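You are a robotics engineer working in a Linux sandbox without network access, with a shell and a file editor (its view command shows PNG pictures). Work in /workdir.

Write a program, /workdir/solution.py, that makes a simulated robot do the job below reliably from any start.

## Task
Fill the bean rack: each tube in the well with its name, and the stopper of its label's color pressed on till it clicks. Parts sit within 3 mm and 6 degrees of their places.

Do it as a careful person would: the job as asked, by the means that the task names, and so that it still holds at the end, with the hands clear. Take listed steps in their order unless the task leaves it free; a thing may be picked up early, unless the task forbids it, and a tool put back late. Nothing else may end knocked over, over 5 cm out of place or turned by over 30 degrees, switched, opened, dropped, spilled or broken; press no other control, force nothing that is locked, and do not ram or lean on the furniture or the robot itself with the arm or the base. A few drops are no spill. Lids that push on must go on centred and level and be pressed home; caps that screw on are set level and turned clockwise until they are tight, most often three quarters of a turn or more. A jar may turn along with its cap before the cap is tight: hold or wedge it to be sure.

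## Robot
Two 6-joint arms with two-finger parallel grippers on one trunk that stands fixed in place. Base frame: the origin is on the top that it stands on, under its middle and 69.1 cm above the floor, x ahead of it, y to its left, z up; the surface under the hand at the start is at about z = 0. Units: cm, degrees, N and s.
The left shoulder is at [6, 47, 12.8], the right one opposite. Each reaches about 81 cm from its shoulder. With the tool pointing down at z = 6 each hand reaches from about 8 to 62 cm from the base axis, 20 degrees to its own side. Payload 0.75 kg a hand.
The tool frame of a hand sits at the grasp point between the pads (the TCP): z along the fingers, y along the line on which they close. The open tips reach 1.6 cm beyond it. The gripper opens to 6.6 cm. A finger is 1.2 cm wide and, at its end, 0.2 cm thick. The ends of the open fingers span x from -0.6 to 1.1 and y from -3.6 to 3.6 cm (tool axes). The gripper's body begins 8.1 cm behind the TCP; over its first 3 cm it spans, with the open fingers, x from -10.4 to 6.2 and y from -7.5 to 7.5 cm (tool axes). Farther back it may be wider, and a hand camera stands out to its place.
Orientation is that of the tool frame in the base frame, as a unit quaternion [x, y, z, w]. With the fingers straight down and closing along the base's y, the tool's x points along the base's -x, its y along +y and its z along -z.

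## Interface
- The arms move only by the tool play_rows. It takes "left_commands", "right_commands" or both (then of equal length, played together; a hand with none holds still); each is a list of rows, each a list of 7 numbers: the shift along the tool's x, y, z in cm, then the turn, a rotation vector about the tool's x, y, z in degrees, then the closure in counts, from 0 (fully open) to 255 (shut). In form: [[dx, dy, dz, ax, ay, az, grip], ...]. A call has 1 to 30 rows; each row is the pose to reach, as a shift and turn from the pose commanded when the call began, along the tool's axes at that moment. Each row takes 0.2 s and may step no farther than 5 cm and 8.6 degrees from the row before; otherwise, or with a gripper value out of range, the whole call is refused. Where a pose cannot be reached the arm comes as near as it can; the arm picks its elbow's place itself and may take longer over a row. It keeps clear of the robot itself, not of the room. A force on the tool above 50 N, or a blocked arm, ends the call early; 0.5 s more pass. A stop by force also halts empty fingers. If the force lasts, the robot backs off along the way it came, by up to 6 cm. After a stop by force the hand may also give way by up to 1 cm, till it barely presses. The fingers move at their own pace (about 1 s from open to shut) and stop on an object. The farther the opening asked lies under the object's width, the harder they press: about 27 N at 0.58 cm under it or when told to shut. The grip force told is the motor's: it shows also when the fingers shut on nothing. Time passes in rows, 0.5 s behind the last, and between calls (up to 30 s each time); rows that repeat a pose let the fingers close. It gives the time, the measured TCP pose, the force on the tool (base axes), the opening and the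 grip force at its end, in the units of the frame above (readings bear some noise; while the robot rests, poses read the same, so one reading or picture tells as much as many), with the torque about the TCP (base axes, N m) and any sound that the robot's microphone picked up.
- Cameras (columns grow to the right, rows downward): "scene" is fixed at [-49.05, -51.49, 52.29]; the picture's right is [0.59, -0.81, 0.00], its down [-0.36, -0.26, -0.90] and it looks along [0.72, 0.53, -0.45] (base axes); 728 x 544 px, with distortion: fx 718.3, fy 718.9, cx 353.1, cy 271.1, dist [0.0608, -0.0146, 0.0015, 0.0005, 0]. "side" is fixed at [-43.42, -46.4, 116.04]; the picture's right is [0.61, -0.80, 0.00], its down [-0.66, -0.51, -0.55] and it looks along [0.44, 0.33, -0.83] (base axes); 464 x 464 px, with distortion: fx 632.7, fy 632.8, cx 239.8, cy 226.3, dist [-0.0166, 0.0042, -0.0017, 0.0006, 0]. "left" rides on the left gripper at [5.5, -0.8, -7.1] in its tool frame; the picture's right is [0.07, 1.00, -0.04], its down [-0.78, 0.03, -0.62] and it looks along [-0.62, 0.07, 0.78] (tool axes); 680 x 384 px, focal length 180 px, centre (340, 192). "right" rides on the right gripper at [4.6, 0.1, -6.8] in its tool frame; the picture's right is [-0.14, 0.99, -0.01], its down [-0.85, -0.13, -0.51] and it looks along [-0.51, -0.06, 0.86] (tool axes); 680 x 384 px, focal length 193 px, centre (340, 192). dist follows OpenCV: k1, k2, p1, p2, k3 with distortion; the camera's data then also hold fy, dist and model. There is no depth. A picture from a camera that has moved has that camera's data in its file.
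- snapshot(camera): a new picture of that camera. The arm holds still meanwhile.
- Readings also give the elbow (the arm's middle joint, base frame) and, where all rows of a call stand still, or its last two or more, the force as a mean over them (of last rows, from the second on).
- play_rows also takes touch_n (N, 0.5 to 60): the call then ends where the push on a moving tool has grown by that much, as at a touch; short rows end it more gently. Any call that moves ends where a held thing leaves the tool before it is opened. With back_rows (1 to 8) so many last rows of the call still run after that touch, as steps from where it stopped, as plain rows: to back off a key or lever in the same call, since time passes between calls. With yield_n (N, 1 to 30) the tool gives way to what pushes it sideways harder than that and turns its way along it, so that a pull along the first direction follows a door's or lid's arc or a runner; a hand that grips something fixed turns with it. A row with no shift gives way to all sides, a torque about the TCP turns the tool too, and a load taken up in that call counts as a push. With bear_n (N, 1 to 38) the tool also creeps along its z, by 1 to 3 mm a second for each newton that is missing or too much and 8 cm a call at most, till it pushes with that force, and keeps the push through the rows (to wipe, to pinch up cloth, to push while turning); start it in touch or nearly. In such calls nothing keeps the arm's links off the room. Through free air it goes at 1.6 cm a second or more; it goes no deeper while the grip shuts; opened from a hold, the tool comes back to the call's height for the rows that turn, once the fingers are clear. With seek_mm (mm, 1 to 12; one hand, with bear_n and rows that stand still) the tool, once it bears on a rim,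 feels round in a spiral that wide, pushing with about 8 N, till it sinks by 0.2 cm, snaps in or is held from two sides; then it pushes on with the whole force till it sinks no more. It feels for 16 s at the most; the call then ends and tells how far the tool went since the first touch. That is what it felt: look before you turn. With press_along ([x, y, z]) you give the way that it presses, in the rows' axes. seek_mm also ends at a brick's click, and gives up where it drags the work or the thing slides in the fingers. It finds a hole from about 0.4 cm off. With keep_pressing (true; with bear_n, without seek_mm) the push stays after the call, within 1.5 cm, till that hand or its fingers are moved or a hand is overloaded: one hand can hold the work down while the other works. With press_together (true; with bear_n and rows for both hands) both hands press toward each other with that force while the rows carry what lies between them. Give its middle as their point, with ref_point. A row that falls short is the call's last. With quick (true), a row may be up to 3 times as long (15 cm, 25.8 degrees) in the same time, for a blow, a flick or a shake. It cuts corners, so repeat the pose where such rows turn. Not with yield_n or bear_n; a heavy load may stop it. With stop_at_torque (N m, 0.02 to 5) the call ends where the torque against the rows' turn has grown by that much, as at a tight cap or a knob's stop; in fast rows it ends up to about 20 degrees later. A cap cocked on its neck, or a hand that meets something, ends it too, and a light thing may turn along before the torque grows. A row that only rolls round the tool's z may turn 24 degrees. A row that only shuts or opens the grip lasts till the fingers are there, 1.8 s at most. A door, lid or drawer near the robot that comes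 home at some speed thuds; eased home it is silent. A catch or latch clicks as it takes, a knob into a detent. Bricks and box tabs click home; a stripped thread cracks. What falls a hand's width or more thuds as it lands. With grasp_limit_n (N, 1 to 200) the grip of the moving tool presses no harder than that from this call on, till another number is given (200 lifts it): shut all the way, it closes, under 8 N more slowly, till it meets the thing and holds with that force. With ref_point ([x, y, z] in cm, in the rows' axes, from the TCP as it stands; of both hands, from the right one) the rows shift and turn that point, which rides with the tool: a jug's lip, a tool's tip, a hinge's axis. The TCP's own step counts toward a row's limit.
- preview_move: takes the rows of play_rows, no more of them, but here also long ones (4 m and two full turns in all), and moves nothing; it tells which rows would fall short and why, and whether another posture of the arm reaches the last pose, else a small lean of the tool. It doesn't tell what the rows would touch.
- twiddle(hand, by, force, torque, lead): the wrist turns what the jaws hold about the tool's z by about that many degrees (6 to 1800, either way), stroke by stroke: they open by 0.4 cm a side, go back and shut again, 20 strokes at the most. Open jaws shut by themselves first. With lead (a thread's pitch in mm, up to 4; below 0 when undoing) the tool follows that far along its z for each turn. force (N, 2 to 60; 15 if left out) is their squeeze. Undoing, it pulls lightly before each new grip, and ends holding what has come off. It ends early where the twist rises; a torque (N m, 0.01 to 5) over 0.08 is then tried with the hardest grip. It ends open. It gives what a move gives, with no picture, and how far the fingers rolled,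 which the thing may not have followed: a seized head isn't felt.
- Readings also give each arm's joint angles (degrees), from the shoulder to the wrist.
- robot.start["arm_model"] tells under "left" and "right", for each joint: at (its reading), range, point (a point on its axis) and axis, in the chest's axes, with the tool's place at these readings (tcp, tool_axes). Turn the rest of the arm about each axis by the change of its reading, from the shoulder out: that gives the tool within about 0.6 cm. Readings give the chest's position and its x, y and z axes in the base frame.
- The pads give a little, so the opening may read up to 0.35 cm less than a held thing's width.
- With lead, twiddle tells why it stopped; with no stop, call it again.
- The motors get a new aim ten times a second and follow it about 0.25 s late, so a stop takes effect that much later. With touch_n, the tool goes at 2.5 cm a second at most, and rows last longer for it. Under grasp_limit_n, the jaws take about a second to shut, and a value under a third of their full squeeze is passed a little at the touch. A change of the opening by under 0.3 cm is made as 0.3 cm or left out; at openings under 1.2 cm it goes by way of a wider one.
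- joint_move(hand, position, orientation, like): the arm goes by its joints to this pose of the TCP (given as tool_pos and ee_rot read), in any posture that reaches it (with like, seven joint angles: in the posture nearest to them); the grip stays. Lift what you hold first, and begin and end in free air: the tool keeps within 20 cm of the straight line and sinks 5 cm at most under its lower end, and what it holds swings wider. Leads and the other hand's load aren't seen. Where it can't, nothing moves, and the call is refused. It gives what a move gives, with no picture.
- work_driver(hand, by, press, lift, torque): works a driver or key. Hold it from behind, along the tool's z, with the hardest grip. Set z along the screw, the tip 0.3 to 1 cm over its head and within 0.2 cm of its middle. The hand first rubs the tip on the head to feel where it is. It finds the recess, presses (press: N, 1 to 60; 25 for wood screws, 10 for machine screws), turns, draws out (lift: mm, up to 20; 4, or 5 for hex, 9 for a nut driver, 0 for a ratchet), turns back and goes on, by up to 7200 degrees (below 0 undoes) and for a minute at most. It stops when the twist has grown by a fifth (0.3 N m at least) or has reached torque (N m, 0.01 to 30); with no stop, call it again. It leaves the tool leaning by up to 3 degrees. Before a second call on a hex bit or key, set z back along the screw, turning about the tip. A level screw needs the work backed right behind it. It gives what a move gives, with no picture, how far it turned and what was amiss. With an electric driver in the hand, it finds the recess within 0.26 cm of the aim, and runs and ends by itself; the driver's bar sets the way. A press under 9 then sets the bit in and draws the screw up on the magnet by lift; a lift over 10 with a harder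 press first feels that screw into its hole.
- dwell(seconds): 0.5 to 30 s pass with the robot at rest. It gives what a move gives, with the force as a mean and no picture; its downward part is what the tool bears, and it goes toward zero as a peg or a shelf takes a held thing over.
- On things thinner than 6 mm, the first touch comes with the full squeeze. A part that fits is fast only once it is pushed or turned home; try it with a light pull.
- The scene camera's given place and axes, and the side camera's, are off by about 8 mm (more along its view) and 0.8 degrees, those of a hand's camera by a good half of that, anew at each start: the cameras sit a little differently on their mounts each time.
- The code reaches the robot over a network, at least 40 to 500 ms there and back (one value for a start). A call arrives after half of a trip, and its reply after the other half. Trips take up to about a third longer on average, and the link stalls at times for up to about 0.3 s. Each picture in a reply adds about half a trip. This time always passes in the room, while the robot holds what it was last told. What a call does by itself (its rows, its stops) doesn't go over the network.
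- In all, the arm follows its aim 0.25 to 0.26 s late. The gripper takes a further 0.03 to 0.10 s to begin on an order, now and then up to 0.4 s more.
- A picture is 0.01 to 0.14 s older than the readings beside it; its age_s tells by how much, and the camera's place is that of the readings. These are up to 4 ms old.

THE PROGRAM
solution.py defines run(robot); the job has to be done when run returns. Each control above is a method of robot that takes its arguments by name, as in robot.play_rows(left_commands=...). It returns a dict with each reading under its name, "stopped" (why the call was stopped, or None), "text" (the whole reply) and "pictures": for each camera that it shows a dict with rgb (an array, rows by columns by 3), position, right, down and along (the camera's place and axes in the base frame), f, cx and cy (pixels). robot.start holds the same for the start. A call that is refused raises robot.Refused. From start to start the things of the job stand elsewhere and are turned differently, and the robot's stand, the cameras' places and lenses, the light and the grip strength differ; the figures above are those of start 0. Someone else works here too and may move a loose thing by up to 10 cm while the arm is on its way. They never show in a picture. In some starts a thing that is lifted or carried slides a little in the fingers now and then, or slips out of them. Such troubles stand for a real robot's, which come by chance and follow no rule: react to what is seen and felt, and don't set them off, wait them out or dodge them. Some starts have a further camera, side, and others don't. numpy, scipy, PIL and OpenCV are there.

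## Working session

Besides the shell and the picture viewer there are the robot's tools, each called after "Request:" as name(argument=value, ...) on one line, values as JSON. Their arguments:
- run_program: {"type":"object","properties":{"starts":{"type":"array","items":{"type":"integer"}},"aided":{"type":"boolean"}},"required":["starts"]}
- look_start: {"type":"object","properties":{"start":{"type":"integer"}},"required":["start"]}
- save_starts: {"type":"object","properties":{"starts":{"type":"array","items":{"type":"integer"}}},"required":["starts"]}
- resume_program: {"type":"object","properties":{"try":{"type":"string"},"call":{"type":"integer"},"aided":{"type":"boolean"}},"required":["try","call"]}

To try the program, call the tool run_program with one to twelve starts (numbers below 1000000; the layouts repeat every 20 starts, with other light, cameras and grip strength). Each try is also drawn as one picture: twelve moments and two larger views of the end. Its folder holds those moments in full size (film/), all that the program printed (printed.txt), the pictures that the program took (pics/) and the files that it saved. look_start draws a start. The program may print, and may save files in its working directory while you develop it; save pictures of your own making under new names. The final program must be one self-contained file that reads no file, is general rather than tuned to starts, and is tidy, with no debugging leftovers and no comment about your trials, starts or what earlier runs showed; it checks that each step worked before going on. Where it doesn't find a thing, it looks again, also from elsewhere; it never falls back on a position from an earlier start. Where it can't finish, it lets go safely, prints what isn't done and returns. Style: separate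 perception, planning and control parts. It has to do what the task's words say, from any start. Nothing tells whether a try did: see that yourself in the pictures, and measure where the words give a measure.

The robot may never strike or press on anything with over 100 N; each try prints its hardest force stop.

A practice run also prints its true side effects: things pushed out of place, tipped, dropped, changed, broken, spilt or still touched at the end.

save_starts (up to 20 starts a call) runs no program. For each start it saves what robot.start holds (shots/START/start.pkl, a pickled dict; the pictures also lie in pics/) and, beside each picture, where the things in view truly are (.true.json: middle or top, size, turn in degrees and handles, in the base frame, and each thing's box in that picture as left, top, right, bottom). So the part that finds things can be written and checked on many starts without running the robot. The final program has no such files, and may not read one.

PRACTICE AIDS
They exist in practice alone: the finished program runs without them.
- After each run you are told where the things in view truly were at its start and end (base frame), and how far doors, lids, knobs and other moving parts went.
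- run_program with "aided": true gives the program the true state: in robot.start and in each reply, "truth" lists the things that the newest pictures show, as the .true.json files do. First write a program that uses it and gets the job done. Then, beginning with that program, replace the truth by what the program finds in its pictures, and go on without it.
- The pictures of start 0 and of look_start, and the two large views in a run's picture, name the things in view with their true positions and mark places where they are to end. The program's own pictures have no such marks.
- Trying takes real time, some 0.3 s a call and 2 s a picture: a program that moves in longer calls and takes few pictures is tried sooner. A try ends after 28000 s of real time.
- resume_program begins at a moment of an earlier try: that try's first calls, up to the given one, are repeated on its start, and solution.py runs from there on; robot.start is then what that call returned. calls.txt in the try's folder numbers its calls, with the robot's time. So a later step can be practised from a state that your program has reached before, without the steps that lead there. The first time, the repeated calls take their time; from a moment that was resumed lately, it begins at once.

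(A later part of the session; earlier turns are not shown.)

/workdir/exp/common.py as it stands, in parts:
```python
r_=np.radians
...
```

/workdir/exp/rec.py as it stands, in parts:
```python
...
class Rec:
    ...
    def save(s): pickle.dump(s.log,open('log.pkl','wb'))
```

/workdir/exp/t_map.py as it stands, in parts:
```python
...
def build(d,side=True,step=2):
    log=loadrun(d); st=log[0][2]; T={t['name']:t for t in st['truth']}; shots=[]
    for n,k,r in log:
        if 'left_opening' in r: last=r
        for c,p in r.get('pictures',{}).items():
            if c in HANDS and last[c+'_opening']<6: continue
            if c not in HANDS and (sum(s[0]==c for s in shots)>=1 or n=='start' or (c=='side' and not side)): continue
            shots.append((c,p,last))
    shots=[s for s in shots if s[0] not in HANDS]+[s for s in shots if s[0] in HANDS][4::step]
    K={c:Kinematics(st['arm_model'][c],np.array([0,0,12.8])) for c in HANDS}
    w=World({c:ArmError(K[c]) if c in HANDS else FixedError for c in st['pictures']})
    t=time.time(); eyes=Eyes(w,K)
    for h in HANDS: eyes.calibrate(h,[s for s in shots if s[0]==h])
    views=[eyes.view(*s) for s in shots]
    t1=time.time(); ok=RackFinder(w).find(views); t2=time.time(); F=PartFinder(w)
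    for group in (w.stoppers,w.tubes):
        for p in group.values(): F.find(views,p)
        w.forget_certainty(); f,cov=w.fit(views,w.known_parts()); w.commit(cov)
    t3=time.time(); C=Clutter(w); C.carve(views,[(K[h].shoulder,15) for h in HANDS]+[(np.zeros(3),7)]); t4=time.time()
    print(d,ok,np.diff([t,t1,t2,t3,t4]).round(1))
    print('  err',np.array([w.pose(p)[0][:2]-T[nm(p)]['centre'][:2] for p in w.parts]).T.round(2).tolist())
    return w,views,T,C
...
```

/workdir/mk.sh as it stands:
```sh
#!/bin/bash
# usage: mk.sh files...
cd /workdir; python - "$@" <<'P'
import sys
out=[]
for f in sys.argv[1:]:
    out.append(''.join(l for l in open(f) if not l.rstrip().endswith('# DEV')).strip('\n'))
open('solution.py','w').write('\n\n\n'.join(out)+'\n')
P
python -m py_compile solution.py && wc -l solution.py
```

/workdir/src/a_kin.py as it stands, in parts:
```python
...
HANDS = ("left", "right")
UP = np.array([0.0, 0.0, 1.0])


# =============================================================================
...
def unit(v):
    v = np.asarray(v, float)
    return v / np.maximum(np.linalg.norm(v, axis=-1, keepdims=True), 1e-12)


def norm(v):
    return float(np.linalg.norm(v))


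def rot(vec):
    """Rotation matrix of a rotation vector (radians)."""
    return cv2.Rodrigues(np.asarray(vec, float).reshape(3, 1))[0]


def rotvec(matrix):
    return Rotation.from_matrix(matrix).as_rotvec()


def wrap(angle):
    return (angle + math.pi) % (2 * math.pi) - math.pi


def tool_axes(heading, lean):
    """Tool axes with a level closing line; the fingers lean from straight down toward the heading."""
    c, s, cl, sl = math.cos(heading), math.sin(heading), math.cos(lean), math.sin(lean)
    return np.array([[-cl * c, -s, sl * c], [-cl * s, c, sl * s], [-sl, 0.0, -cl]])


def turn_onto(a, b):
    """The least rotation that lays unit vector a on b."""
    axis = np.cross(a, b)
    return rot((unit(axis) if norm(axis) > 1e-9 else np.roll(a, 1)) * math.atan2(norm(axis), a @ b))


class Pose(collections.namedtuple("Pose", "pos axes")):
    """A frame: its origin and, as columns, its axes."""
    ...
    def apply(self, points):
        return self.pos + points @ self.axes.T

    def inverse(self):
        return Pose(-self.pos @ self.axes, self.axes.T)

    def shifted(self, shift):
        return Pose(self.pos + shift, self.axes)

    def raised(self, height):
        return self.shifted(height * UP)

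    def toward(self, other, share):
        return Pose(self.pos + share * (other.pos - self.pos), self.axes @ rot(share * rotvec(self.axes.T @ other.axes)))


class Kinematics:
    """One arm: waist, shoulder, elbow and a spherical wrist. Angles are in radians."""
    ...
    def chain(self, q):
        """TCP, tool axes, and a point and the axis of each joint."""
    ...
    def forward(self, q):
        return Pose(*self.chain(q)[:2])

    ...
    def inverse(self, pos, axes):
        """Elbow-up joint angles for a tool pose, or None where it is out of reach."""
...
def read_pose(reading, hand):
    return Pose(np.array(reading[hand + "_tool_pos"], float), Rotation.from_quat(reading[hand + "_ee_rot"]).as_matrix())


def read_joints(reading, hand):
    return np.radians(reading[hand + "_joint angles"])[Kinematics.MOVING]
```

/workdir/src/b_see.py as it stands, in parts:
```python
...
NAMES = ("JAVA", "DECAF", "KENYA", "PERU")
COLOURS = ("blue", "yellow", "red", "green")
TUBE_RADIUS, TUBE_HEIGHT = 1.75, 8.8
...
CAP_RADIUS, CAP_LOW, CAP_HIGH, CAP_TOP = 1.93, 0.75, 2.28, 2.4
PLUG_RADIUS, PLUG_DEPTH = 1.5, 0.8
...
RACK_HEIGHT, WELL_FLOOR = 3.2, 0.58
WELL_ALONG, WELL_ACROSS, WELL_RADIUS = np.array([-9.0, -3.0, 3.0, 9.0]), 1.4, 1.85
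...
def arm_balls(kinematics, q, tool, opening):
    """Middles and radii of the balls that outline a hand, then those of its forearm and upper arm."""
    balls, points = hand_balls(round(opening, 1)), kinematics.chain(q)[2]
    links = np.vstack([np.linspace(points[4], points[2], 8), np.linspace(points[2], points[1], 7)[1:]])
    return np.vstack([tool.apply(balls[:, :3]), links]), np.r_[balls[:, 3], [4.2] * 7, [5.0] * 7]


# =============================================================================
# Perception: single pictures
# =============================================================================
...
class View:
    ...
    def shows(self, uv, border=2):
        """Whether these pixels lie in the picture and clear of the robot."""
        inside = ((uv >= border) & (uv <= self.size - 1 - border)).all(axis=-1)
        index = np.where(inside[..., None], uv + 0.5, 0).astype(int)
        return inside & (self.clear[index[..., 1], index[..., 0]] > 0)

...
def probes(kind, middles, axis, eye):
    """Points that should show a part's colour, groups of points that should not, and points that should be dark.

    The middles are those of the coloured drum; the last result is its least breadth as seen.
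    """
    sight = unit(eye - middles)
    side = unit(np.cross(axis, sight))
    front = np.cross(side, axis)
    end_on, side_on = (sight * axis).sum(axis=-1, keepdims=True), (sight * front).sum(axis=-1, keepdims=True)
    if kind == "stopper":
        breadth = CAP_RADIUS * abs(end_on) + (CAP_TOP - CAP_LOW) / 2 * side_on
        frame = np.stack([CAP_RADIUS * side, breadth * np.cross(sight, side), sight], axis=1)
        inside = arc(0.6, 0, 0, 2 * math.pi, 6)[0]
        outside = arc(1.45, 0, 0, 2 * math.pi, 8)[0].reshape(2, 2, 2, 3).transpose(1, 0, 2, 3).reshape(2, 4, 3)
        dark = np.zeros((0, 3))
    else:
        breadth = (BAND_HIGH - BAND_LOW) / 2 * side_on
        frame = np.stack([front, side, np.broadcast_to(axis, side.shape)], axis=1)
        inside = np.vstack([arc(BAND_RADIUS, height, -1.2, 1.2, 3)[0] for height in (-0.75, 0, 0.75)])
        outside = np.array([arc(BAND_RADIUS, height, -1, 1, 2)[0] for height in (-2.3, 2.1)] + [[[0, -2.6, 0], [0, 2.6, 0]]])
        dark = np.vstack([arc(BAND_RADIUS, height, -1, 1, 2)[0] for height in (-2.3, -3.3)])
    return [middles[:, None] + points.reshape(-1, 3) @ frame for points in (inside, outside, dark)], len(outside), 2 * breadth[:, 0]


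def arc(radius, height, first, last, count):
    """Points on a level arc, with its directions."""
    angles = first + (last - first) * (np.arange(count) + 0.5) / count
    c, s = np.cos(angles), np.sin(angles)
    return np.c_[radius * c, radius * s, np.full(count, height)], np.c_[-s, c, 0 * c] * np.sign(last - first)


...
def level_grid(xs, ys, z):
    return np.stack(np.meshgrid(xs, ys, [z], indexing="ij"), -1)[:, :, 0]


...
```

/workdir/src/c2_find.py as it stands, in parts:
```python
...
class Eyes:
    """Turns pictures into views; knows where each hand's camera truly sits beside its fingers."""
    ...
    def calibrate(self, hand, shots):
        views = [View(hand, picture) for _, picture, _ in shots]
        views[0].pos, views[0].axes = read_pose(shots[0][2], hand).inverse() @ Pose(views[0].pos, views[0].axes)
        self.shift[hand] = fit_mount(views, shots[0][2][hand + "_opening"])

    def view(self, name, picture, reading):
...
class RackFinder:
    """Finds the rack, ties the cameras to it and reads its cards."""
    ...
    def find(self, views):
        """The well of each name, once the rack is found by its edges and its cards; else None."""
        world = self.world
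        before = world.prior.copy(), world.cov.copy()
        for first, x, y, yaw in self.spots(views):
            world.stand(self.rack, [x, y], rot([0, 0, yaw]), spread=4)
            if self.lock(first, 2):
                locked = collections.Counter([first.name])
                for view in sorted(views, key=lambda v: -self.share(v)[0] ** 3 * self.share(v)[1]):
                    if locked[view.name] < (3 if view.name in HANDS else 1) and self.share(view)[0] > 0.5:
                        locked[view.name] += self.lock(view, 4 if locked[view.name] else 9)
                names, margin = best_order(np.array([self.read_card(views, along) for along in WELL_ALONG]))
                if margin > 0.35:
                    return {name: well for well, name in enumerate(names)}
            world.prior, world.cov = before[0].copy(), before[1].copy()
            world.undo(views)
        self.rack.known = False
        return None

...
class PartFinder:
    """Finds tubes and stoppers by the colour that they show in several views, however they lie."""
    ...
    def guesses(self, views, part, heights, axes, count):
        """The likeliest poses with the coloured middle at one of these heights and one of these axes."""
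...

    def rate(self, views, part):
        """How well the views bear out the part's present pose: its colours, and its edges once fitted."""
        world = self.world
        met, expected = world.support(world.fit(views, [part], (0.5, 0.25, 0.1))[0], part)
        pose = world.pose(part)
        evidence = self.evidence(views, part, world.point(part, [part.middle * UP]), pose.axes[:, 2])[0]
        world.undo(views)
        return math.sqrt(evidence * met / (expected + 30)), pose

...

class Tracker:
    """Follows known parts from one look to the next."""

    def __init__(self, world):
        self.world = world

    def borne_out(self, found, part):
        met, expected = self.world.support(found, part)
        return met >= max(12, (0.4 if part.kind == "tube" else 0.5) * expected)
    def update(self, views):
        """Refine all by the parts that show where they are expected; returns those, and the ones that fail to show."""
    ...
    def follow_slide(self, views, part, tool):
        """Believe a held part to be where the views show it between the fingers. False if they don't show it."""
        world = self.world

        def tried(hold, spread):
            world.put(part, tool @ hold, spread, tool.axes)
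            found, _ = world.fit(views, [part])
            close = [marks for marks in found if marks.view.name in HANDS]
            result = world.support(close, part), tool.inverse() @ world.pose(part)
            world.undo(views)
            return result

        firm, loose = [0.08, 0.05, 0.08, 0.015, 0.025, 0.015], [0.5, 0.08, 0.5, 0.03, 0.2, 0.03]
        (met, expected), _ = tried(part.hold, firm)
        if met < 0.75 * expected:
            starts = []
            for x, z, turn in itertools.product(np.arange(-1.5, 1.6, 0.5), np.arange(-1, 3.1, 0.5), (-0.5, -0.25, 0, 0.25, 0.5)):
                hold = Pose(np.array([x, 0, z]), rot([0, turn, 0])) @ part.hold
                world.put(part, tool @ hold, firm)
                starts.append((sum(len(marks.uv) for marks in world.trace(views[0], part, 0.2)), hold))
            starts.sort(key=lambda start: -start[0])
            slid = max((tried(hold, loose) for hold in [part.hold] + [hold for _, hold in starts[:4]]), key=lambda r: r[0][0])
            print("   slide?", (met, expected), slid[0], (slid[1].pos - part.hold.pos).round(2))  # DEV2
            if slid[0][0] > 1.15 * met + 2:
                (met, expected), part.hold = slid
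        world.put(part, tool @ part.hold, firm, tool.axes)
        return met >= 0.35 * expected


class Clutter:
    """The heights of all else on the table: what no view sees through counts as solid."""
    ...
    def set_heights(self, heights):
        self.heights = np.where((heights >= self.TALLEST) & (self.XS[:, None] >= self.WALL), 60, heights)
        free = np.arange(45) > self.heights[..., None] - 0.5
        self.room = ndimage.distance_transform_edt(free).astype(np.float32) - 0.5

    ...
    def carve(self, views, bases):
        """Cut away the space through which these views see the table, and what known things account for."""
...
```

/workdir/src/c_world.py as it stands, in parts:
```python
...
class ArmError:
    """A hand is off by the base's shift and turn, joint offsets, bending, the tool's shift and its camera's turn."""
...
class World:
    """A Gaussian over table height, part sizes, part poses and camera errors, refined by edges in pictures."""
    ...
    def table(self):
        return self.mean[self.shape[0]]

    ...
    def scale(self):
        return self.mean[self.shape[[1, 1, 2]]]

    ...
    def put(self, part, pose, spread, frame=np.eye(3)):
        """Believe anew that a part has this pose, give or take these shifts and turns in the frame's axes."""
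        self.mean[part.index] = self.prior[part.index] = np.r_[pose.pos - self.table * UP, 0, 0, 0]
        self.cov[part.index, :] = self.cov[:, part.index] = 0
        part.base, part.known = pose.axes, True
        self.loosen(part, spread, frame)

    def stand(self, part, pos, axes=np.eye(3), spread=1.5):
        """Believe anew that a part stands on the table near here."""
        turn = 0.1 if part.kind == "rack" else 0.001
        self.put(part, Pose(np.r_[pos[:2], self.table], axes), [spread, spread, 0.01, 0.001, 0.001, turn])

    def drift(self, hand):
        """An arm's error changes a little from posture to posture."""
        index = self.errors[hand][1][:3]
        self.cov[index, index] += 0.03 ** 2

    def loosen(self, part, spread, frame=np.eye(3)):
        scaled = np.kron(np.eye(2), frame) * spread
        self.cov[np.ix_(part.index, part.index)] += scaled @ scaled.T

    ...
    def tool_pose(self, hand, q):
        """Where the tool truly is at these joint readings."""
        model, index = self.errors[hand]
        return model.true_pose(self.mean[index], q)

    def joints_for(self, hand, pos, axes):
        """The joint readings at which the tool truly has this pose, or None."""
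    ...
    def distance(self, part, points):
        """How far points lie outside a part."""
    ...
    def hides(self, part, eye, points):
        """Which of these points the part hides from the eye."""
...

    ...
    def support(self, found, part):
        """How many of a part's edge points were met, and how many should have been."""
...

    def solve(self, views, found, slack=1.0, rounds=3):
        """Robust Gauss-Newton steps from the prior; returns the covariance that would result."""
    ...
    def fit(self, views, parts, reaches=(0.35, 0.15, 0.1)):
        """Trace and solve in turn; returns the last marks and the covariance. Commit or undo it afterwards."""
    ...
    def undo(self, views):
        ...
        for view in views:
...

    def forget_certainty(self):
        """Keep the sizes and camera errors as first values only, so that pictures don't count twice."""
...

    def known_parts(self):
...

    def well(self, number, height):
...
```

View /workdir/tmp/g.png

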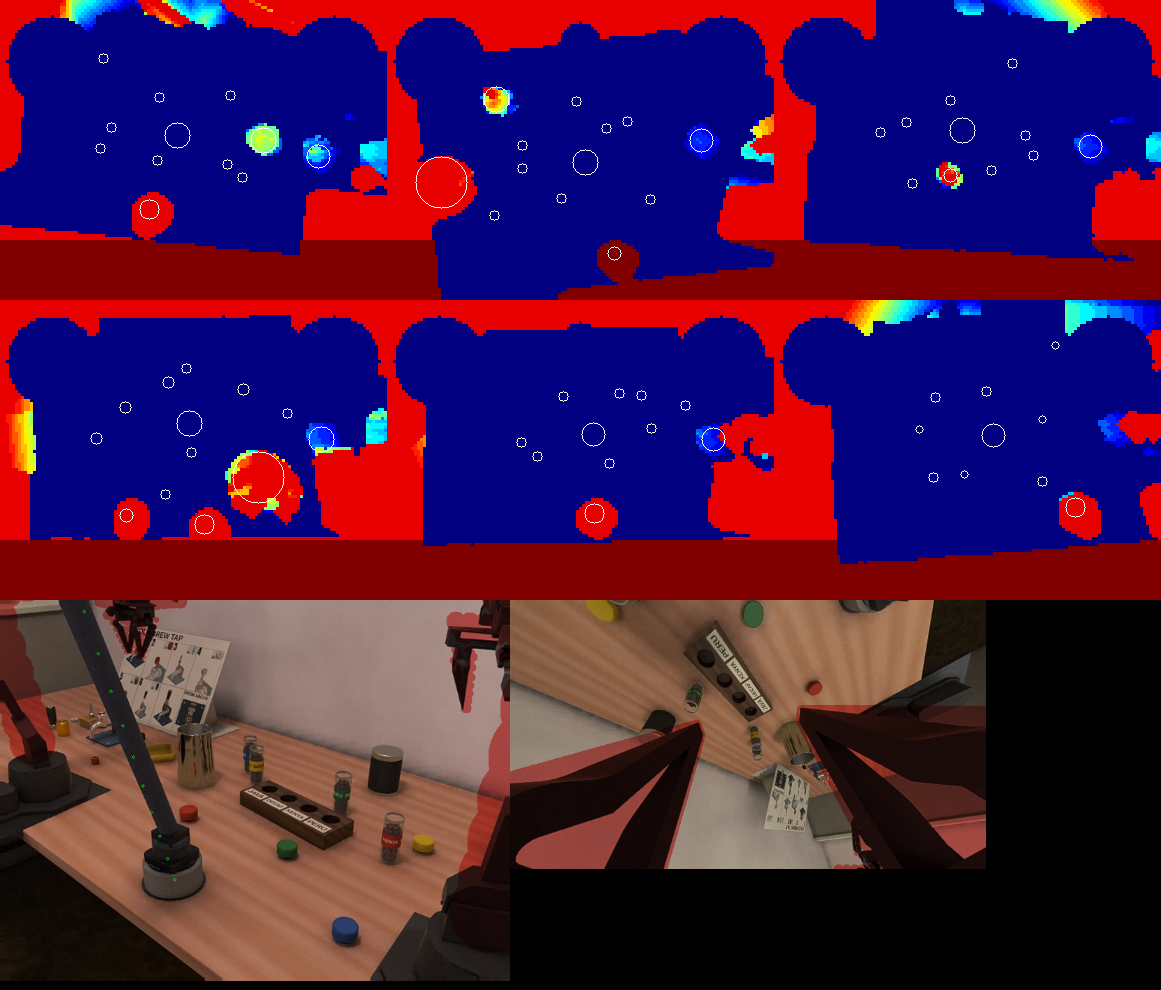

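```bash
cd /workdir && export OPENBLAS_NUM_THREADS=1 && python - <<'E'
s=open('src/b_see.py').read()
s=s.replace("for height in (-2.3, -3.3)])","for height in (-2.9, -3.7)])")
open('src/b_see.py','w').write(s)
s=open('src/c2_find.py').read()
a=s.index('    def rate('); b=s.index('class Tracker')
s=s[:a]+'''    def at_rest(self, part, pose):
        """The pose near this one in which the part lies flat on something, with the spread that leaves; or None."""
        world, axis = self.world, pose.axes[:, 2]
        middle, rise = pose.apply(part.middle * world.scale[2] * UP), part.middle * world.scale[2]
        levels = [world.table]
        if world.distance(world.rack, np.r_[middle[:2], world.table + 1.6]) < 0:
            levels = [world.well(0, RACK_HEIGHT)[2]]
        if axis[2] > 0.9:
            axis, sunk = UP, WELL_FLOOR if part.kind == "tube" else RACK_HEIGHT - PLUG_DEPTH
            seats = [world.well(number, sunk) for number in range(len(WELL_ALONG))]
            seats += [world.mouth(tube, PLUG_DEPTH) for tube in world.tubes.values() if tube.known and part.kind == "stopper"]
            levels += [seat[2] for seat in seats if norm((seat - middle)[:2]) < 0.7]
        elif axis[2] < -0.9 and part.kind == "stopper":
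            axis, rise = -UP, part.height * world.scale[2] - rise
        elif abs(axis[2]) < 0.4:
            axis, rise = unit(axis * [1, 1, 0]), part.radius * world.scale[0]
        else:
            return None
        height = min(levels, key=lambda level: abs(level + rise - middle[2])) + rise
        if abs(height - middle[2]) > 1.2:
            return None
        foot = np.r_[middle[:2], height] - part.middle * world.scale[2] * axis
        return Pose(foot, turn_onto(UP, axis)), [1, 1, 0.04, 0.005, 0.005, 0.001 if axis[2] else 0.2]

    def rate(self, views, part, pose, spread):
        """Fit the part from this pose on: how well its colours and edges then show, and the fitted pose."""
        world = self.world
        world.put(part, pose, spread)
        met, expected = world.support(world.fit(views, [part], (0.5, 0.25, 0.1))[0], part)
        pose = world.pose(part)
        evidence = self.evidence(views, part, world.point(part, [part.middle * UP]), pose.axes[:, 2])[0]
        world.undo(views)
        part.known = False
        return math.sqrt(evidence * met / (expected + 30)), pose

    def variants(self, views, part, pose):
        """Rated readings of a guess, as (rating, pose, spread): resting either way round, or leaning on something."""
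        world, free = self.world, [0.6] * 3 + [0.2] * 3
        flip = Pose(2 * part.middle * world.scale[2] * UP, rot([math.pi, 0, 0]))
        pose = self.rate(views, part, pose, free)[1]
        body = pose.apply(np.linspace(0, part.height * UP, 5))
        propped = min(world.distance(other, body).min() for other in world.known_parts()) < part.radius + 0.3
        for turned in (pose, pose @ flip):
            rest = self.at_rest(part, turned)
            if rest:
                yield *self.rate(views, part, *rest), rest[1]
            if propped and turned.axes[2, 2] > -0.9:
                rating, fitted = self.rate(views, part, turned, free)
                yield 0.9 * rating, fitted, free

    def find(self, views, part):
        """Look for a part where it was, then upright on the table, then anywhere and anyhow. True if it is found."""
        world = self.world
        tilted = [rot([0, 0, turn]) @ rot([0, tilt, 0]) @ UP
                  for tilt, count in ((0, 1), (0.55, 8), (1.1, 12), (1.57, 18), (2.0, 8))
                  for turn in np.arange(count) * 2 * math.pi / count]
        stages = (lambda: [world.pose(part)] if part.known else [],
                  lambda: self.guesses(views, part, np.array([part.middle * world.scale[2]]), [UP], 1),
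                  lambda: self.guesses(views, part, np.arange(1.0, 13, 0.8), tilted, 4))
        rated, enough = [(0.0, None, None)], 0.5 if part.kind == "tube" else 0.7
        for stage in stages:
            rated += [variant for guess in stage() for variant in self.variants(views, part, guess)]
            rating, pose, spread = max(rated, key=lambda entry: entry[0])
            if rating > enough:
                break
        debug("   find", part, np.round([r[0] for r in rated[1:]], 2), pose and (pose.pos.round(1), pose.axes[:, 2].round(2)))  # DEV2
        if rating > 0.55 * enough:
            world.put(part, pose, spread)
        return part.known


'''+s[b:]
s=s.replace('print("   slide?"','debug("   slide?"')
open('src/c2_find.py','w').write(s)
s=open('src/c_world.py').read()
s+='''
    def mouth(self, tube, depth):
        return self.point(tube, (TUBE_HEIGHT - depth) * UP)
'''
a=s.index('    def stand('); b=s.index('    def drift(')
s=s[:a]+s[b:]
open('src/c_world.py','w').write(s)
s=open('src/c2_find.py').read()
s=s.replace("world.stand(self.rack, [x, y], rot([0, 0, yaw]), spread=4)","world.put(self.rack, Pose(np.array([x, y, world.table]), rot([0, 0, yaw])), [4, 4, 0.01, 0.001, 0.001, 0.1])")
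open('src/c2_find.py','w').write(s)
s=open('src/a_kin.py').read()
s=s.replace("UP = np.array([0.0, 0.0, 1.0])\n","UP = np.array([0.0, 0.0, 1.0])\ndebug = print  # DEV2\n")
open('src/a_kin.py','w').write(s)
E
python exp/t_map.py > tmp/o.txt; grep ^runs tmp/o.txt | sed 's/{.*}//'; grep find tmp/o.txt | sed 's/(array.*//' | awk '{$1=$2=$3="";printf "%s;",$0} NR%8==0{print ""}'
cat > src/d_plan.py <<'E'
from c2_find import *  # DEV

# =============================================================================
# Planning
# =============================================================================

FULL_OPENING, RELEASE_OPENING = 6.6, 5.2
FINGER_TIP = np.array([[0.78, 0, 1.6], [-0.2, 0, 1.6]])
MAST_RADIUS, BASE_RADIUS = 5.2, 9.0

# A way to carry a part: the hand's pose at the pick, and its axes and the part's foot at the place.
Carry = collections.namedtuple("Carry", "cost hand pick place_axes spot")


def segment_distance(points, start, end):
    way = np.subtract(end, start)
    share = np.clip((points - start) @ way / (way @ way), 0, 1)
    return np.linalg.norm(points - start - share[..., None] * way, axis=-1)


class Planner:
    """Chooses hands, grips and routes that the arms can reach and that keep clear of things."""

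    HEADINGS = np.radians(np.arange(-150, 151, 15))
    LEANS = np.radians([0, 10, 20, 30, 40, -15])
    TURNING_LEANS = np.radians([0, 20, 40, 52, 62, 75, -20, -40])

    def __init__(self, world, clutter, arms):
        self.world, self.clutter, self.arms = world, clutter, arms

    # ---- reach and room

    def joints(self, hand, pose):
        """Joint readings for a true pose, or None where the arm would be at a limit or nearly stretched."""
        q = self.world.joints_for(hand, *pose)
        if q is None:
            return None
        low, high = self.arms[hand].kinematics.limits.T
        inside = (q > low + 0.03).all() and (q < high - 0.03).all()
        return q if inside and q[2] > 0.45 and q[4] > 0.15 else None

    def fixtures(self, hand):
        """The mast, the arm bases and the other arm, as (start, end, radius)."""
        other = self.arms[HANDS[1 - HANDS.index(hand)]]
        points, tool = other.kinematics.chain(other.joints)[2], other.pose
        return [([0, 0, -5], [0, 0, 1], MAST_RADIUS), ([0, 0, 0], [0, 0, 9], 4.2), ([0, 0, 9], [-15, 0, 55], 3.0),
                (points[1] - 20 * UP, points[1], BASE_RADIUS), (points[1], points[2], 5.0), (points[2], points[4], 4.5),
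                (points[4], tool.pos, 5.0), (*tool.apply(np.array([[-5.0, 0, -10], [1.0, 0, -10]])), 9.0)]

    def load_balls(self, part, hold):
        """Points that outline a held part, in tool axes."""
        rings = [arc(part.radius, z, 0, 2 * math.pi, 8)[0] for z in np.linspace(0, part.height, 4)]
        return hold.apply(np.vstack(rings) * self.world.scale)

    def room(self, hand, path, opening, load=None, ignore=()):
        """For each set of joint angles, the least gap between arm, hand and load and everything else."""
        world, kinematics = self.world, self.arms[hand].kinematics
        load = np.zeros((0, 3)) if load is None else load
        points = []
        for q in path:
            tool = world.tool_pose(hand, q)
            middles, radii = arm_balls(kinematics, q, tool, opening)
            points.append(np.vstack([tool.apply(load), middles[:-3]]))
        points, radii = np.array(points), np.r_[np.zeros(len(load)), radii[:-3]]
        gaps = [segment_distance(points, start, end) - radius for start, end, radius in self.fixtures(hand)]
        gaps += [world.distance(part, points) for part in world.known_parts() if part not in ignore and not part.hold]
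        gaps.append(self.clutter.distance(points))
        gaps.append(np.where(radii > 0, points[..., 2] - world.table + 0.5, np.inf))
        own_base = segment_distance(points, kinematics.shoulder - 20 * UP, kinematics.shoulder - 3 * UP) - BASE_RADIUS
        gaps.append(np.where(radii < 2, own_base, np.inf))
        return (np.min(gaps, axis=0) - radii).min(axis=1)

    def cheapest(self, hand, poses, opening, rise, ignore):
        """Of these poses, the one that the hand takes up best when it comes down by rise: (cost, pose)."""
        pairs = [(pose, self.joints(hand, pose.raised(rise))) for pose in poses]
        pairs = [(pose, above, self.joints(hand, pose)) for pose, above in pairs if above is not None]
        pairs = [pair for pair in pairs if pair[2] is not None]
        if not pairs:
            return math.inf, None
        poses, above, there = zip(*pairs)
        room = np.minimum(self.room(hand, above, opening, ignore=ignore), self.room(hand, there, opening, ignore=ignore))
        angles = np.degrees(there)
        cost = (np.interp(room, [0.2, 0.6, 1.2, 2.0, 4.0], [20, 8, 2, 0.5, 0], left=math.inf)
                + np.interp(angles[:, 2], [26, 40, 60], [4, 1, 0]) + np.interp(angles[:, 4], [10, 30], [3, 0])
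                + 0.3 * (angles[:, 5] / 90) ** 2 + (angles[:, 3] / 60) ** 2)
        return cost.min(), poses[cost.argmin()]

    def all_round(self, hand, place, lean):
        """Tool axes with this lean toward every side, beginning from the way the arm points."""
        dx, dy, _ = place - self.arms[hand].kinematics.shoulder
        return [tool_axes(math.atan2(dy, dx) + heading, lean) for heading in self.HEADINGS]

    # ---- grips

    def grip_point(self, part, pose):
        """The point on a part's axis at which the pads take it."""
        height = TUBE_HEIGHT - 2.1 if part.kind == "tube" else part.middle + 0.05
        return pose.apply(height * self.world.scale[2] * UP)

    def grip(self, part, point, axes):
        """The pose with these axes that has the pads at the point and the tips off the table."""
        pose = Pose(point - axes @ [0.2, 0, 0.3 if part.kind == "tube" else 0.85], axes)
        return pose.raised(max(0.0, self.world.table + 0.35 - pose.apply(FINGER_TIP)[:, 2].min()))

    def pick(self, hand, part, pose, lean):
        """The best way to take a part with the fingers at this angle to its axis: (cost, pose)."""
        point, axis = self.grip_point(part, pose), pose.axes[:, 2]
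        if abs(axis[2]) > 0.97:
            options = self.all_round(hand, point, lean if axis[2] > 0 else lean - math.pi / 2)
        else:
            across = unit(np.cross(axis, UP))
            options = [np.c_[np.cross(y, axis), y, axis] @ tool_axes(0, lean) for y in (across, -across)]
        grips = [self.grip(part, point, axes) for axes in options if axes[2, 2] < -0.55]
        return self.cheapest(hand, grips, FULL_OPENING, 6, [part])

    def place(self, hand, part, foot, lean, onto=None):
        """The best way to hold a part upright on this spot with the fingers leaning so: (cost, axes)."""
        point = self.grip_point(part, Pose(foot, np.eye(3)))
        grips = [self.grip(part, point, axes) for axes in self.all_round(hand, point, lean)]
        cost, pose = self.cheapest(hand, grips, RELEASE_OPENING, 8 if part.kind == "tube" else 5, [part, onto])
        return cost, pose and pose.axes

    def picks(self, part, pose):
        """Each hand and lean with which a part can be taken, as (cost, hand, lean, pose)."""
        upright = pose.axes[2, 2] > 0.97
        for hand, lean in itertools.product(HANDS, self.LEANS if upright else self.TURNING_LEANS):
            cost, pick = self.pick(hand, part, pose, lean)
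            if pick:
                yield cost + (lean / (0.4 if upright else 0.8)) ** 2, hand, lean, pick

    def carries(self, part, picks, foot, onto=None):
        for pick_cost, hand, lean, pick in picks:
            cost, axes = self.place(hand, part, foot, lean, onto)
            if axes is not None:
                yield Carry(pick_cost + cost, hand, pick, axes, foot)

    def free_spots(self, part, count):
        """Spots on the table with room around them, those within easy reach of both hands first."""
        world = self.world
        spots = level_grid(np.arange(12.0, 48, 2), np.arange(-30.0, 31, 2), world.table).reshape(-1, 3)
        gaps = [world.distance(other, spots + UP) for other in world.known_parts() if other is not part]
        room = np.min(gaps + [self.clutter.distance(spots + UP), np.hypot(*spots[:, :2].T) - 8], axis=0)
        reach = np.max([np.linalg.norm((spots - arm.kinematics.shoulder)[:, :2], axis=1) for arm in self.arms.values()], axis=0)
        chosen = []
        for k in np.argsort(0.5 * np.maximum(reach, 52) - np.minimum(room, 8)):
            if room[k] > 4 and len(chosen) < count and all(norm(spots[k] - other) > 7 for other in chosen):
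                chosen.append(spots[k])
        return chosen

    def ways(self, part, foot, onto):
        """Carries that bring a part to its seat (spot None), or to a spot from which it gets there better."""
        pose = self.world.pose(part)
        picks = list(self.picks(part, pose))
        ways = []
        if pose.axes[2, 2] > 0.6:
            ways = [carry._replace(spot=None) for carry in self.carries(part, picks, foot, onto)]
        if picks and min((way.cost for way in ways), default=math.inf) > 5:
            for spot in self.free_spots(part, 5 if pose.axes[2, 2] > 0.97 else 10):
                onward = self.carries(part, self.picks(part, Pose(spot, np.eye(3))), foot, onto)
                rest = 4 + min((carry.cost for carry in onward), default=30)
                ways += [carry._replace(cost=carry.cost + rest) for carry in self.carries(part, picks, spot)]
        return sorted(ways, key=lambda way: way.cost)

    def press(self, stopper):
        """The hand, and the pose of its shut fingers, that press best on the middle of a stopper."""
        top, options = self.world.point(stopper, CAP_TOP * UP), []
        for hand, lean in itertools.product(HANDS, self.LEANS[self.LEANS >= 0]):
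            tip = FINGER_TIP[0] if lean else FINGER_TIP.mean(axis=0)
            cost, pose = self.cheapest(hand, [Pose(top - axes @ tip, axes) for axes in self.all_round(hand, top, lean)],
                                       0.0, 4, [stopper])
            options.append((cost + (lean / 0.3) ** 2, hand, pose))
        return min(options, key=lambda option: option[0])[1:]

    # ---- routes

    def line(self, hand, start, end):
        """Joint angles along a straight way, or None."""
        count = 2 + int(norm(end.pos - start.pos) / 1.5)
        path = [self.joints(hand, start.toward(end, share)) for share in np.linspace(0, 1, count)[1:]]
        return None if any(q is None for q in path) else path

    def climb(self, hand, pose, height):
        """Poses that lead up to a height: straight up as far as the arm reaches, then drawing in toward the shoulder."""
        poses = [pose]
        while pose.pos[2] < height - 0.1:
            inward = unit((self.arms[hand].kinematics.shoulder - pose.pos) * [1, 1, 0])
            higher = pose.raised(min(1.5, height - pose.pos[2]))
            options = (higher.shifted(pull * inward) for pull in (0, 0.5, 1, 2, 3.5))
            pose = next((option for option in options if self.joints(hand, option) is not None), None)
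            if pose is None:
                break
            poses.append(pose)
        return poses

    def swing(self, hand, start, end, bow):
        """Poses from one to another round the arm's waist, bowed outward by so much on the way."""
        kinematics, ends = self.arms[hand].kinematics, []
        for pos, axes in (start, end):
            dx, dy, _ = pos - kinematics.shoulder
            waist = math.atan2(dy, dx)
            ends.append([math.hypot(dx, dy), waist, pos[2], waist + wrap(math.atan2(-axes[0, 1], axes[1, 1]) - waist)])
        change = np.subtract(ends[1], ends[0])
        rest = rotvec(start.axes.T @ rot(-change[3] * UP) @ end.axes)
        count = 2 + int(max((norm(end.pos - start.pos) + 2 * abs(bow)) / 1.5, abs(change[3]) / 0.12, norm(rest) / 0.12))
        poses = []
        for share in np.linspace(0, 1, count):
            out, waist, z, _ = ends[0] + share * change
            out += bow * math.sin(math.pi * share)
            pos = np.r_[kinematics.shoulder[:2] + [out * math.cos(waist), out * math.sin(waist)], z]
            poses.append(Pose(pos, rot(share * change[3] * UP) @ start.axes @ rot(share * rest)))
        return poses

    def route(self, hand, start, goal, opening, load=None, wanted=2.5):
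        """The lowest way up, across and down with the wanted room, else the roomiest: legs of joint angles, or None."""
        ends = [self.world.joints_for(hand, *start), self.joints(hand, goal)]
        if ends[1] is None:
            return None
        given = self.room(hand, [q for q in ends if q is not None], opening, load).min()
        rises = [self.climb(hand, pose, 42) for pose in (start, goal)]
        best = (0.3, None)
        for height, bow in itertools.product(np.arange(min(start.pos[2], goal.pos[2]), 44, 3), (0, -7, -15, 7)):
            up, down = ([pose for k, pose in enumerate(rise) if not k or pose.pos[2] < height + 0.7] for rise in rises)
            legs = [[self.joints(hand, pose) for pose in poses[1:]]
                    for poses in (up, self.swing(hand, up[-1], down[-1], bow), down[::-1])]
            if any(q is None for q in legs[1]) or abs(np.diff(legs[1], axis=0)).max(initial=0) > 0.6:
                continue
            room = self.room(hand, legs[1], opening, load).min()
            if room > best[0] and legs[0] + legs[2]:
                beside = self.room(hand, legs[0] + legs[2], opening, load).min()
                room = room if beside > given - 0.3 else min(room, beside)
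            if room > best[0] + 0.1:
                best = (room, [leg for leg in legs if leg])
            if room >= wanted:
                break
        if best[0] < wanted - 0.1: debug("   route room", round(best[0], 2), round(given, 2))  # DEV2
        return best[1]
E
python - <<'E'
s=open('/workdir/src/c2_find.py').read()
s=s.replace("free = np.arange(45) > self.heights[..., None] - 0.5","free = np.arange(45) >= self.heights[..., None]")
open('/workdir/src/c2_find.py','w').write(s)
E
cat > src/e_arm.py <<'E'
from d_plan import *  # DEV

# =============================================================================
# Control: one arm
# =============================================================================

class Setback(Exception):
    """A step did not go as planned; the job takes a new look and goes on from what it sees."""


class Link:
    """The robot's calls, with the newest readings kept at hand."""

    def __init__(self, robot):
        self.robot, self.reading, self.clicks = robot, robot.start, 0

    def listen(self, reply):
        self.clicks += any(sound in str(reply.get("heard", "")) for sound in ("snap", "click"))
        if reply.get("heard") or reply.get("stopped"): debug("   !", reply.get("heard"), reply.get("stopped"))  # DEV2
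        return reply

    def play(self, hand, rows, **options):
        try:
            self.reading = self.listen(self.robot.play_rows(**{hand + "_commands": np.round(rows, 4).tolist()}, **options))
        except self.robot.Refused as refusal:
            raise Setback(f"a move was refused: {refusal}") from refusal
        return self.reading

    def shot(self, camera):
        return camera, self.listen(self.robot.snapshot(camera=camera))["pictures"][camera], self.reading


class Arm:
    """Moves a hand along joint paths, leading each soft joint by its sag and its friction."""

    FRICTION = np.radians([0.18, 0.33, 0.36, 0.08, 0.05, 0.25])
    SAG = 3.3e-4 * np.array([0, 1, 1, 2, 4, 0])
    STIFFNESS = np.array([5000.0, 21000.0, 21500.0, 7000.0, 12000.0, 2000.0])

    def __init__(self, link, hand, kinematics, world):
        self.link, self.hand, self.kinematics, self.world = link, hand, kinematics, world
        self.drag = np.zeros(6)
        self.opening_asked = FULL_OPENING
        self.aim = self.joints
        self.command = self.aim + self.lead(self.aim)
        self.part = None

    def reading(self, name):
        return np.asarray(self.link.reading[f"{self.hand}_{name}"], float)

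    @property
    def opening(self):
        return float(self.reading("opening"))

    @property
    def force(self):
        return self.reading("mean force" if f"{self.hand}_mean force" in self.link.reading else "ft_force")

    @property
    def joints(self):
        q = read_joints(self.link.reading, self.hand)
        fine = self.kinematics.inverse(*read_pose(self.link.reading, self.hand))
        return fine if fine is not None and abs(fine - q).max() < 0.02 else q

    @property
    def pose(self):
        return self.world.tool_pose(self.hand, self.joints)

    def lead(self, q):
        tcp, _, points, axes = self.kinematics.chain(q)
        levers = (np.cross(0.8 * points[4] + 0.2 * tcp - points, UP) * axes).sum(axis=1)
        return self.SAG * levers + self.FRICTION * self.drag

    def take_bearings(self):
        """Count the next rows from where the arm has got to."""
        self.aim = self.joints
        self.command = self.aim + self.lead(self.aim)

    def send(self, commands, **options):
        """Play joint commands as rows. Returns why they were stopped, or None."""
        closure = np.clip(255 * (1 - self.opening_asked / FULL_OPENING), 0, 255)
        for first in range(0, len(commands), 30):
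            chunk, origin = commands[first:first + 30], self.kinematics.forward(self.command).inverse()
            steps = [origin @ self.kinematics.forward(q) for q in chunk]
            reply = self.link.play(self.hand, [[*pos, *np.degrees(rotvec(axes)), closure] for pos, axes in steps], **options)
            self.command = chunk[-1]
            if reply["stopped"]:
                self.take_bearings()
                return reply["stopped"]
        return None

    def paced(self, leg, stride):
        """Joint angles, one set a row, that ease from the present aim along a leg."""
        path = np.array([self.aim] + list(leg))
        poses = [self.kinematics.forward(q) for q in path]
        steps = [max(norm(b.pos - a.pos) / stride, norm(rotvec(a.axes.T @ b.axes)) / 0.12, abs(turn).max() / 0.15, 1e-6)
                 for a, b, turn in zip(poses, poses[1:], np.diff(path, axis=0))]
        along = np.r_[0, np.cumsum(steps)]
        count = math.ceil(along[-1] + min(along[-1], 2))
        speeds = np.minimum(np.minimum(np.arange(count), np.arange(count)[::-1]) + 1, 3)
        return np.array([np.interp(np.cumsum(speeds) / speeds.sum() * along[-1], along, joint) for joint in path.T]).T

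    def follow(self, legs, stride=3.5, afresh=True, **options):
        """Go along legs of joint angles; afresh also makes up for what the last move fell short by."""
        if afresh:
            self.take_bearings()
        commands = []
        for leg in legs:
            rows = self.paced(leg, stride)
            if commands and len(commands) + len(rows) >= 30:
                stopped, commands = self.send(commands, **options), []
                if stopped:
                    return stopped
            for q in rows:
                self.drag, self.aim = np.clip(self.drag + (q - self.aim) / 0.002, -1, 1), q
                commands.append(q + self.lead(q))
        return self.send(commands + commands[-1:], **options)

    def open_to(self, opening):
        self.opening_asked = opening
        return self.send([self.command] * 2)

    def bear_down(self, forces):
        """Press straight down, ever harder, by winding up the joints' springs; then ease off. True at a click."""
        clicks, place, base = self.link.clicks, self.pose.pos, self.command
        jacobian = self.kinematics.jacobian(self.joints)
        for force in forces:
            target = base - jacobian[2] * force / self.STIFFNESS
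            if self.send([(self.command + target) / 2] + [target] * 3):
                return self.link.clicks > clicks
            strayed = self.pose.pos - place
            debug("   press", force, strayed.round(2), self.force)  # DEV2
            if self.link.clicks > clicks or norm(self.force) > 42 or norm(strayed) > 0.7:
                break
            base = base - np.linalg.solve(jacobian, np.r_[0.7 * strayed[:2], 0, 0, 0, 0])
        self.aim = self.joints
        self.send([self.aim + self.lead(self.aim)] * 2)
        return self.link.clicks > clicks
E
cat > src/f_job.py <<'E'
from e_arm import *  # DEV

# =============================================================================
# Control: the job
# =============================================================================

class Job:
    """Looks, picks the next part, carries it to its seat, checks, and looks anew after every setback."""

    # Poses of the left hand, mirrored for the right one: x, y, z, heading and lean.
    PARK = (27, 42, 32, -15, 0)
    LOOKOUTS = (((40, 9, 31, -35, 25), (24, 8, 32, -10, 12), (13, 22, 32, -30, 0), (32, 22, 32, -125, 10),
                 (50, 26, 31, -80, 15), (38, 30, 32, 5, 15)),
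                ((30, 28, 32, -60, 20), (14, 14, 32, -60, 10), (33, 4, 31, -70, 25), (46, 16, 31, -20, 25),
                 (42, 22, 31, -140, 5), (24, 24, 32, 40, 5)))
    MOST_SETBACKS = 16

    def __init__(self, robot):
        start = robot.start
        kinematics = {hand: Kinematics(start["arm_model"][hand], np.round(start["chest position"], 1)) for hand in HANDS}
        self.fixed_cameras = [name for name in start["pictures"] if name not in HANDS]
        self.world = World({**{name: FixedError for name in self.fixed_cameras},
                            **{hand: ArmError(kinematics[hand]) for hand in HANDS}})
        self.link = Link(robot)
        self.arms = {hand: Arm(self.link, hand, kinematics[hand], self.world) for hand in HANDS}
        self.eyes, self.tracker, self.clutter = Eyes(self.world, kinematics), Tracker(self.world), Clutter(self.world)
        self.planner = Planner(self.world, self.clutter, self.arms)
        self.wells, self.names, self.clicked = {}, {}, set()

    # ---- moving

    def travel(self, arm, goal):
        load = self.planner.load_balls(arm.part, arm.part.hold) if arm.part else None
        legs = self.planner.route(arm.hand, arm.pose, goal, arm.opening, load)
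        if legs is None:
            raise Setback(f"the {arm.hand} hand finds no free way")
        stopped = arm.follow(legs, stride=2.5 if arm.part else 3.5)
        self.check_hold(arm)
        if stopped or norm(arm.pose.pos - goal.pos) > 2.5:
            raise Setback(f"the {arm.hand} hand did not arrive: {stopped}")

    def step(self, arm, goal, **options):
        """A short straight move. Returns why it was stopped, or None."""
        leg = self.planner.line(arm.hand, arm.pose, goal)
        if leg is None:
            raise Setback(f"the {arm.hand} hand cannot reach that far")
        stopped = arm.follow([leg], stride=1.2, **options)
        self.check_hold(arm)
        return stopped

    def settle(self, arm, goal, within=0.1):
        """Go to a pose in free air, and again till the hand stands near enough over it."""
        for _ in range(5):
            if self.step(arm, goal):
                raise Setback(f"the {arm.hand} hand met something")
            miss = arm.pose.pos - goal.pos
            if norm(miss[:2]) < within and abs(miss[2]) < 2 * within:
                break
            if norm(miss) > 0.9:
                raise Setback(f"the {arm.hand} hand is held back")

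    def rise(self, arm, height):
        poses = self.planner.climb(arm.hand, arm.pose, arm.pose.pos[2] + height)[1:]
        if poses:
            arm.follow([[self.planner.joints(arm.hand, pose) for pose in poses]], stride=1.5)
        self.check_hold(arm)

    def check_hold(self, arm):
        part = arm.part
        if part and arm.opening < 2.2:
            arm.part = part.hold = None
            part.known = False
            raise Setback(f"the {part} slipped out of the fingers")

    def posture(self, arm, x, y, z, heading, lean):
        side = 1 if arm.hand == "left" else -1
        return Pose(np.array([x, side * y, z], float), tool_axes(math.radians(side * heading), math.radians(lean)))

    def park(self, arm):
        goal = self.posture(arm, *self.PARK)
        if arm.part:
            lean = math.degrees(math.atan2(-arm.pose.axes[2, 0], -arm.pose.axes[2, 2]))
            goal = self.posture(arm, 34, 38, 37, self.PARK[3], lean)
        if norm(arm.pose.pos - goal.pos) > 3:
            self.travel(arm, goal)

    def make_way_for(self, arm):
        for other in self.arms.values():
            if other is not arm:
                self.park(other)

    # ---- looking

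    def survey(self):
        """Look the whole table over, from more places if need be, and bring the world up to date."""
        shots = []
        for arm in self.arms.values():
            if not arm.part and arm.opening_asked < FULL_OPENING:
                self.rise(arm, 6)
                arm.open_to(FULL_OPENING)
        arms = sorted(self.arms.values(), key=lambda arm: arm.pose.pos[2] + (arm.hand == "left"))
        self.park(arms[0])
        for lookouts in self.LOOKOUTS:
            for arm in arms[::-1]:
                for lookout in () if arm.part else lookouts:
                    pose = self.posture(arm, *lookout)
                    if self.planner.route(arm.hand, arm.pose, pose, arm.opening):
                        self.travel(arm, pose)
                        shots.append(self.link.shot(arm.hand))
                self.park(arm)
            if self.take_in([self.link.shot(name) for name in self.fixed_cameras] + shots):
                break

    def take_in(self, shots):
        """Find everything in these pictures. True if nothing is missing."""
        world, first = self.world, not self.names
        if first:
            for hand in HANDS:
                self.eyes.calibrate(hand, [shot for shot in shots if shot[0] == hand])
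        for arm in self.arms.values():
            if arm.part:
                arm.part.known = False
        views = [self.eyes.view(*shot) for shot in shots]
        self.wells = RackFinder(world).find(views)
        if not self.wells:
            return False
        for group in (world.stoppers, world.tubes) if first else (world.tubes, world.stoppers):
            for part in group.values():
                if not part.hold:
                    PartFinder(world).find(views, part)
            if first:
                world.forget_certainty()
            self.tracker.update(views)
        self.clutter.carve(views, [(arm.kinematics.shoulder, 15) for arm in self.arms.values()] + [(0 * UP, MAST_RADIUS + 2)])
        self.names = dict(zip(COLOURS, NAMES))
        return all(part.known or part.hold for part in world.parts)

    def look(self, arm, wanted, fixed=False):
        """Take a picture from the hand and follow what it shows. A setback if a wanted or near part is not there."""
        world = self.world
        world.drift(arm.hand)
        views = [self.eyes.view(*self.link.shot(name)) for name in [arm.hand] + self.fixed_cameras[:fixed]]
        if arm.part and not self.tracker.follow_slide(views, arm.part, arm.pose):
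            debug("   held part unclear")  # DEV2
        seen, missed = self.tracker.update(views)
        self.report(arm, wanted, missed)  # DEV2
        if arm.part in seen:
            arm.part.hold = arm.pose.inverse() @ world.pose(arm.part)
        for part in world.known_parts():
            middle = world.point(part, part.middle * UP)
            near = norm((middle - arm.pose.pos)[:2]) < 15 and not self.clutter.hides(views[0].pos, middle)
            if part not in seen and part in wanted:
                raise Setback(f"the {part} is not where it was")

    # ---- what is left to do

    def seat(self, part):
        """Where a part's foot belongs, and the thing that takes it."""
        world = self.world
        if part.kind == "tube":
            return world.well(self.wells[self.names[part.colour]], WELL_FLOOR), world.rack
        return world.mouth(world.tubes[part.colour], PLUG_DEPTH), world.tubes[part.colour]

    def seated(self, part):
        if not (part.known and self.wells and self.names):
            return False
        foot, onto = self.seat(part)
        if part.kind == "stopper" and not self.seated(onto):
            return False
        return norm(self.world.pose(part).pos - foot) < 0.6 and self.world.tilt(part) < 12

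    def undone(self):
        return [part for part in self.world.parts[1:]
                if not self.seated(part) or part.kind == "stopper" and part not in self.clicked]

    # ---- handling

    def pick(self, arm, part, axes):
        world, planner = self.world, self.planner

        def grip():
            return planner.grip(part, planner.grip_point(part, world.pose(part)), axes)

        clear = 5.0 if part.kind == "tube" else 3.2
        self.travel(arm, planner.climb(arm.hand, grip().raised(clear), world.table + 15)[-1])
        self.look(arm, [part])
        self.travel(arm, grip().raised(clear))
        world.loosen(part, [0.2, 0.2, 0.01, 0.001, 0.001, 0.001])
        self.look(arm, [part])
        self.settle(arm, grip().raised(0.4), within=0.3)
        self.step(arm, grip())
        self.look(arm, [part])
        arm.open_to(0.0)
        width = 2 * part.radius * world.scale[0]
        debug("   grip", round(arm.opening - width, 2), (arm.pose.pos - grip().pos).round(2))  # DEV2
        if not width - 0.6 < arm.opening < width + 0.3:
            arm.open_to(RELEASE_OPENING)
            raise Setback(f"the fingers did not get hold of the {part}")
        hold = arm.pose.inverse() @ world.pose(part)
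        arm.part, part.hold = part, hold.shifted(-planner.grip_point(part, hold) * [0, 1, 0])
        self.rise(arm, 2.5)
        self.look(arm, [])

    def holding_at(self, part, foot, axes):
        """The tool pose, with about these axes, at which the held part is upright with its foot here."""
        axes = turn_onto(axes @ part.hold.axes[:, 2], UP) @ axes
        return Pose(foot - axes @ part.hold.pos, axes)

    def let_go(self, arm, pose, spread):
        part = arm.part
        arm.part = part.hold = None
        self.world.put(part, pose, spread)
        arm.open_to(RELEASE_OPENING)
        self.rise(arm, 6.0 if part.kind == "tube" else 4.5)
        arm.open_to(FULL_OPENING)

    def insert(self, arm, axes):
        """Lower the held part into its seat; where it lands on the rim, lift it, look again and try anew."""
        world, part = self.world, arm.part
        onto = self.seat(part)[1]
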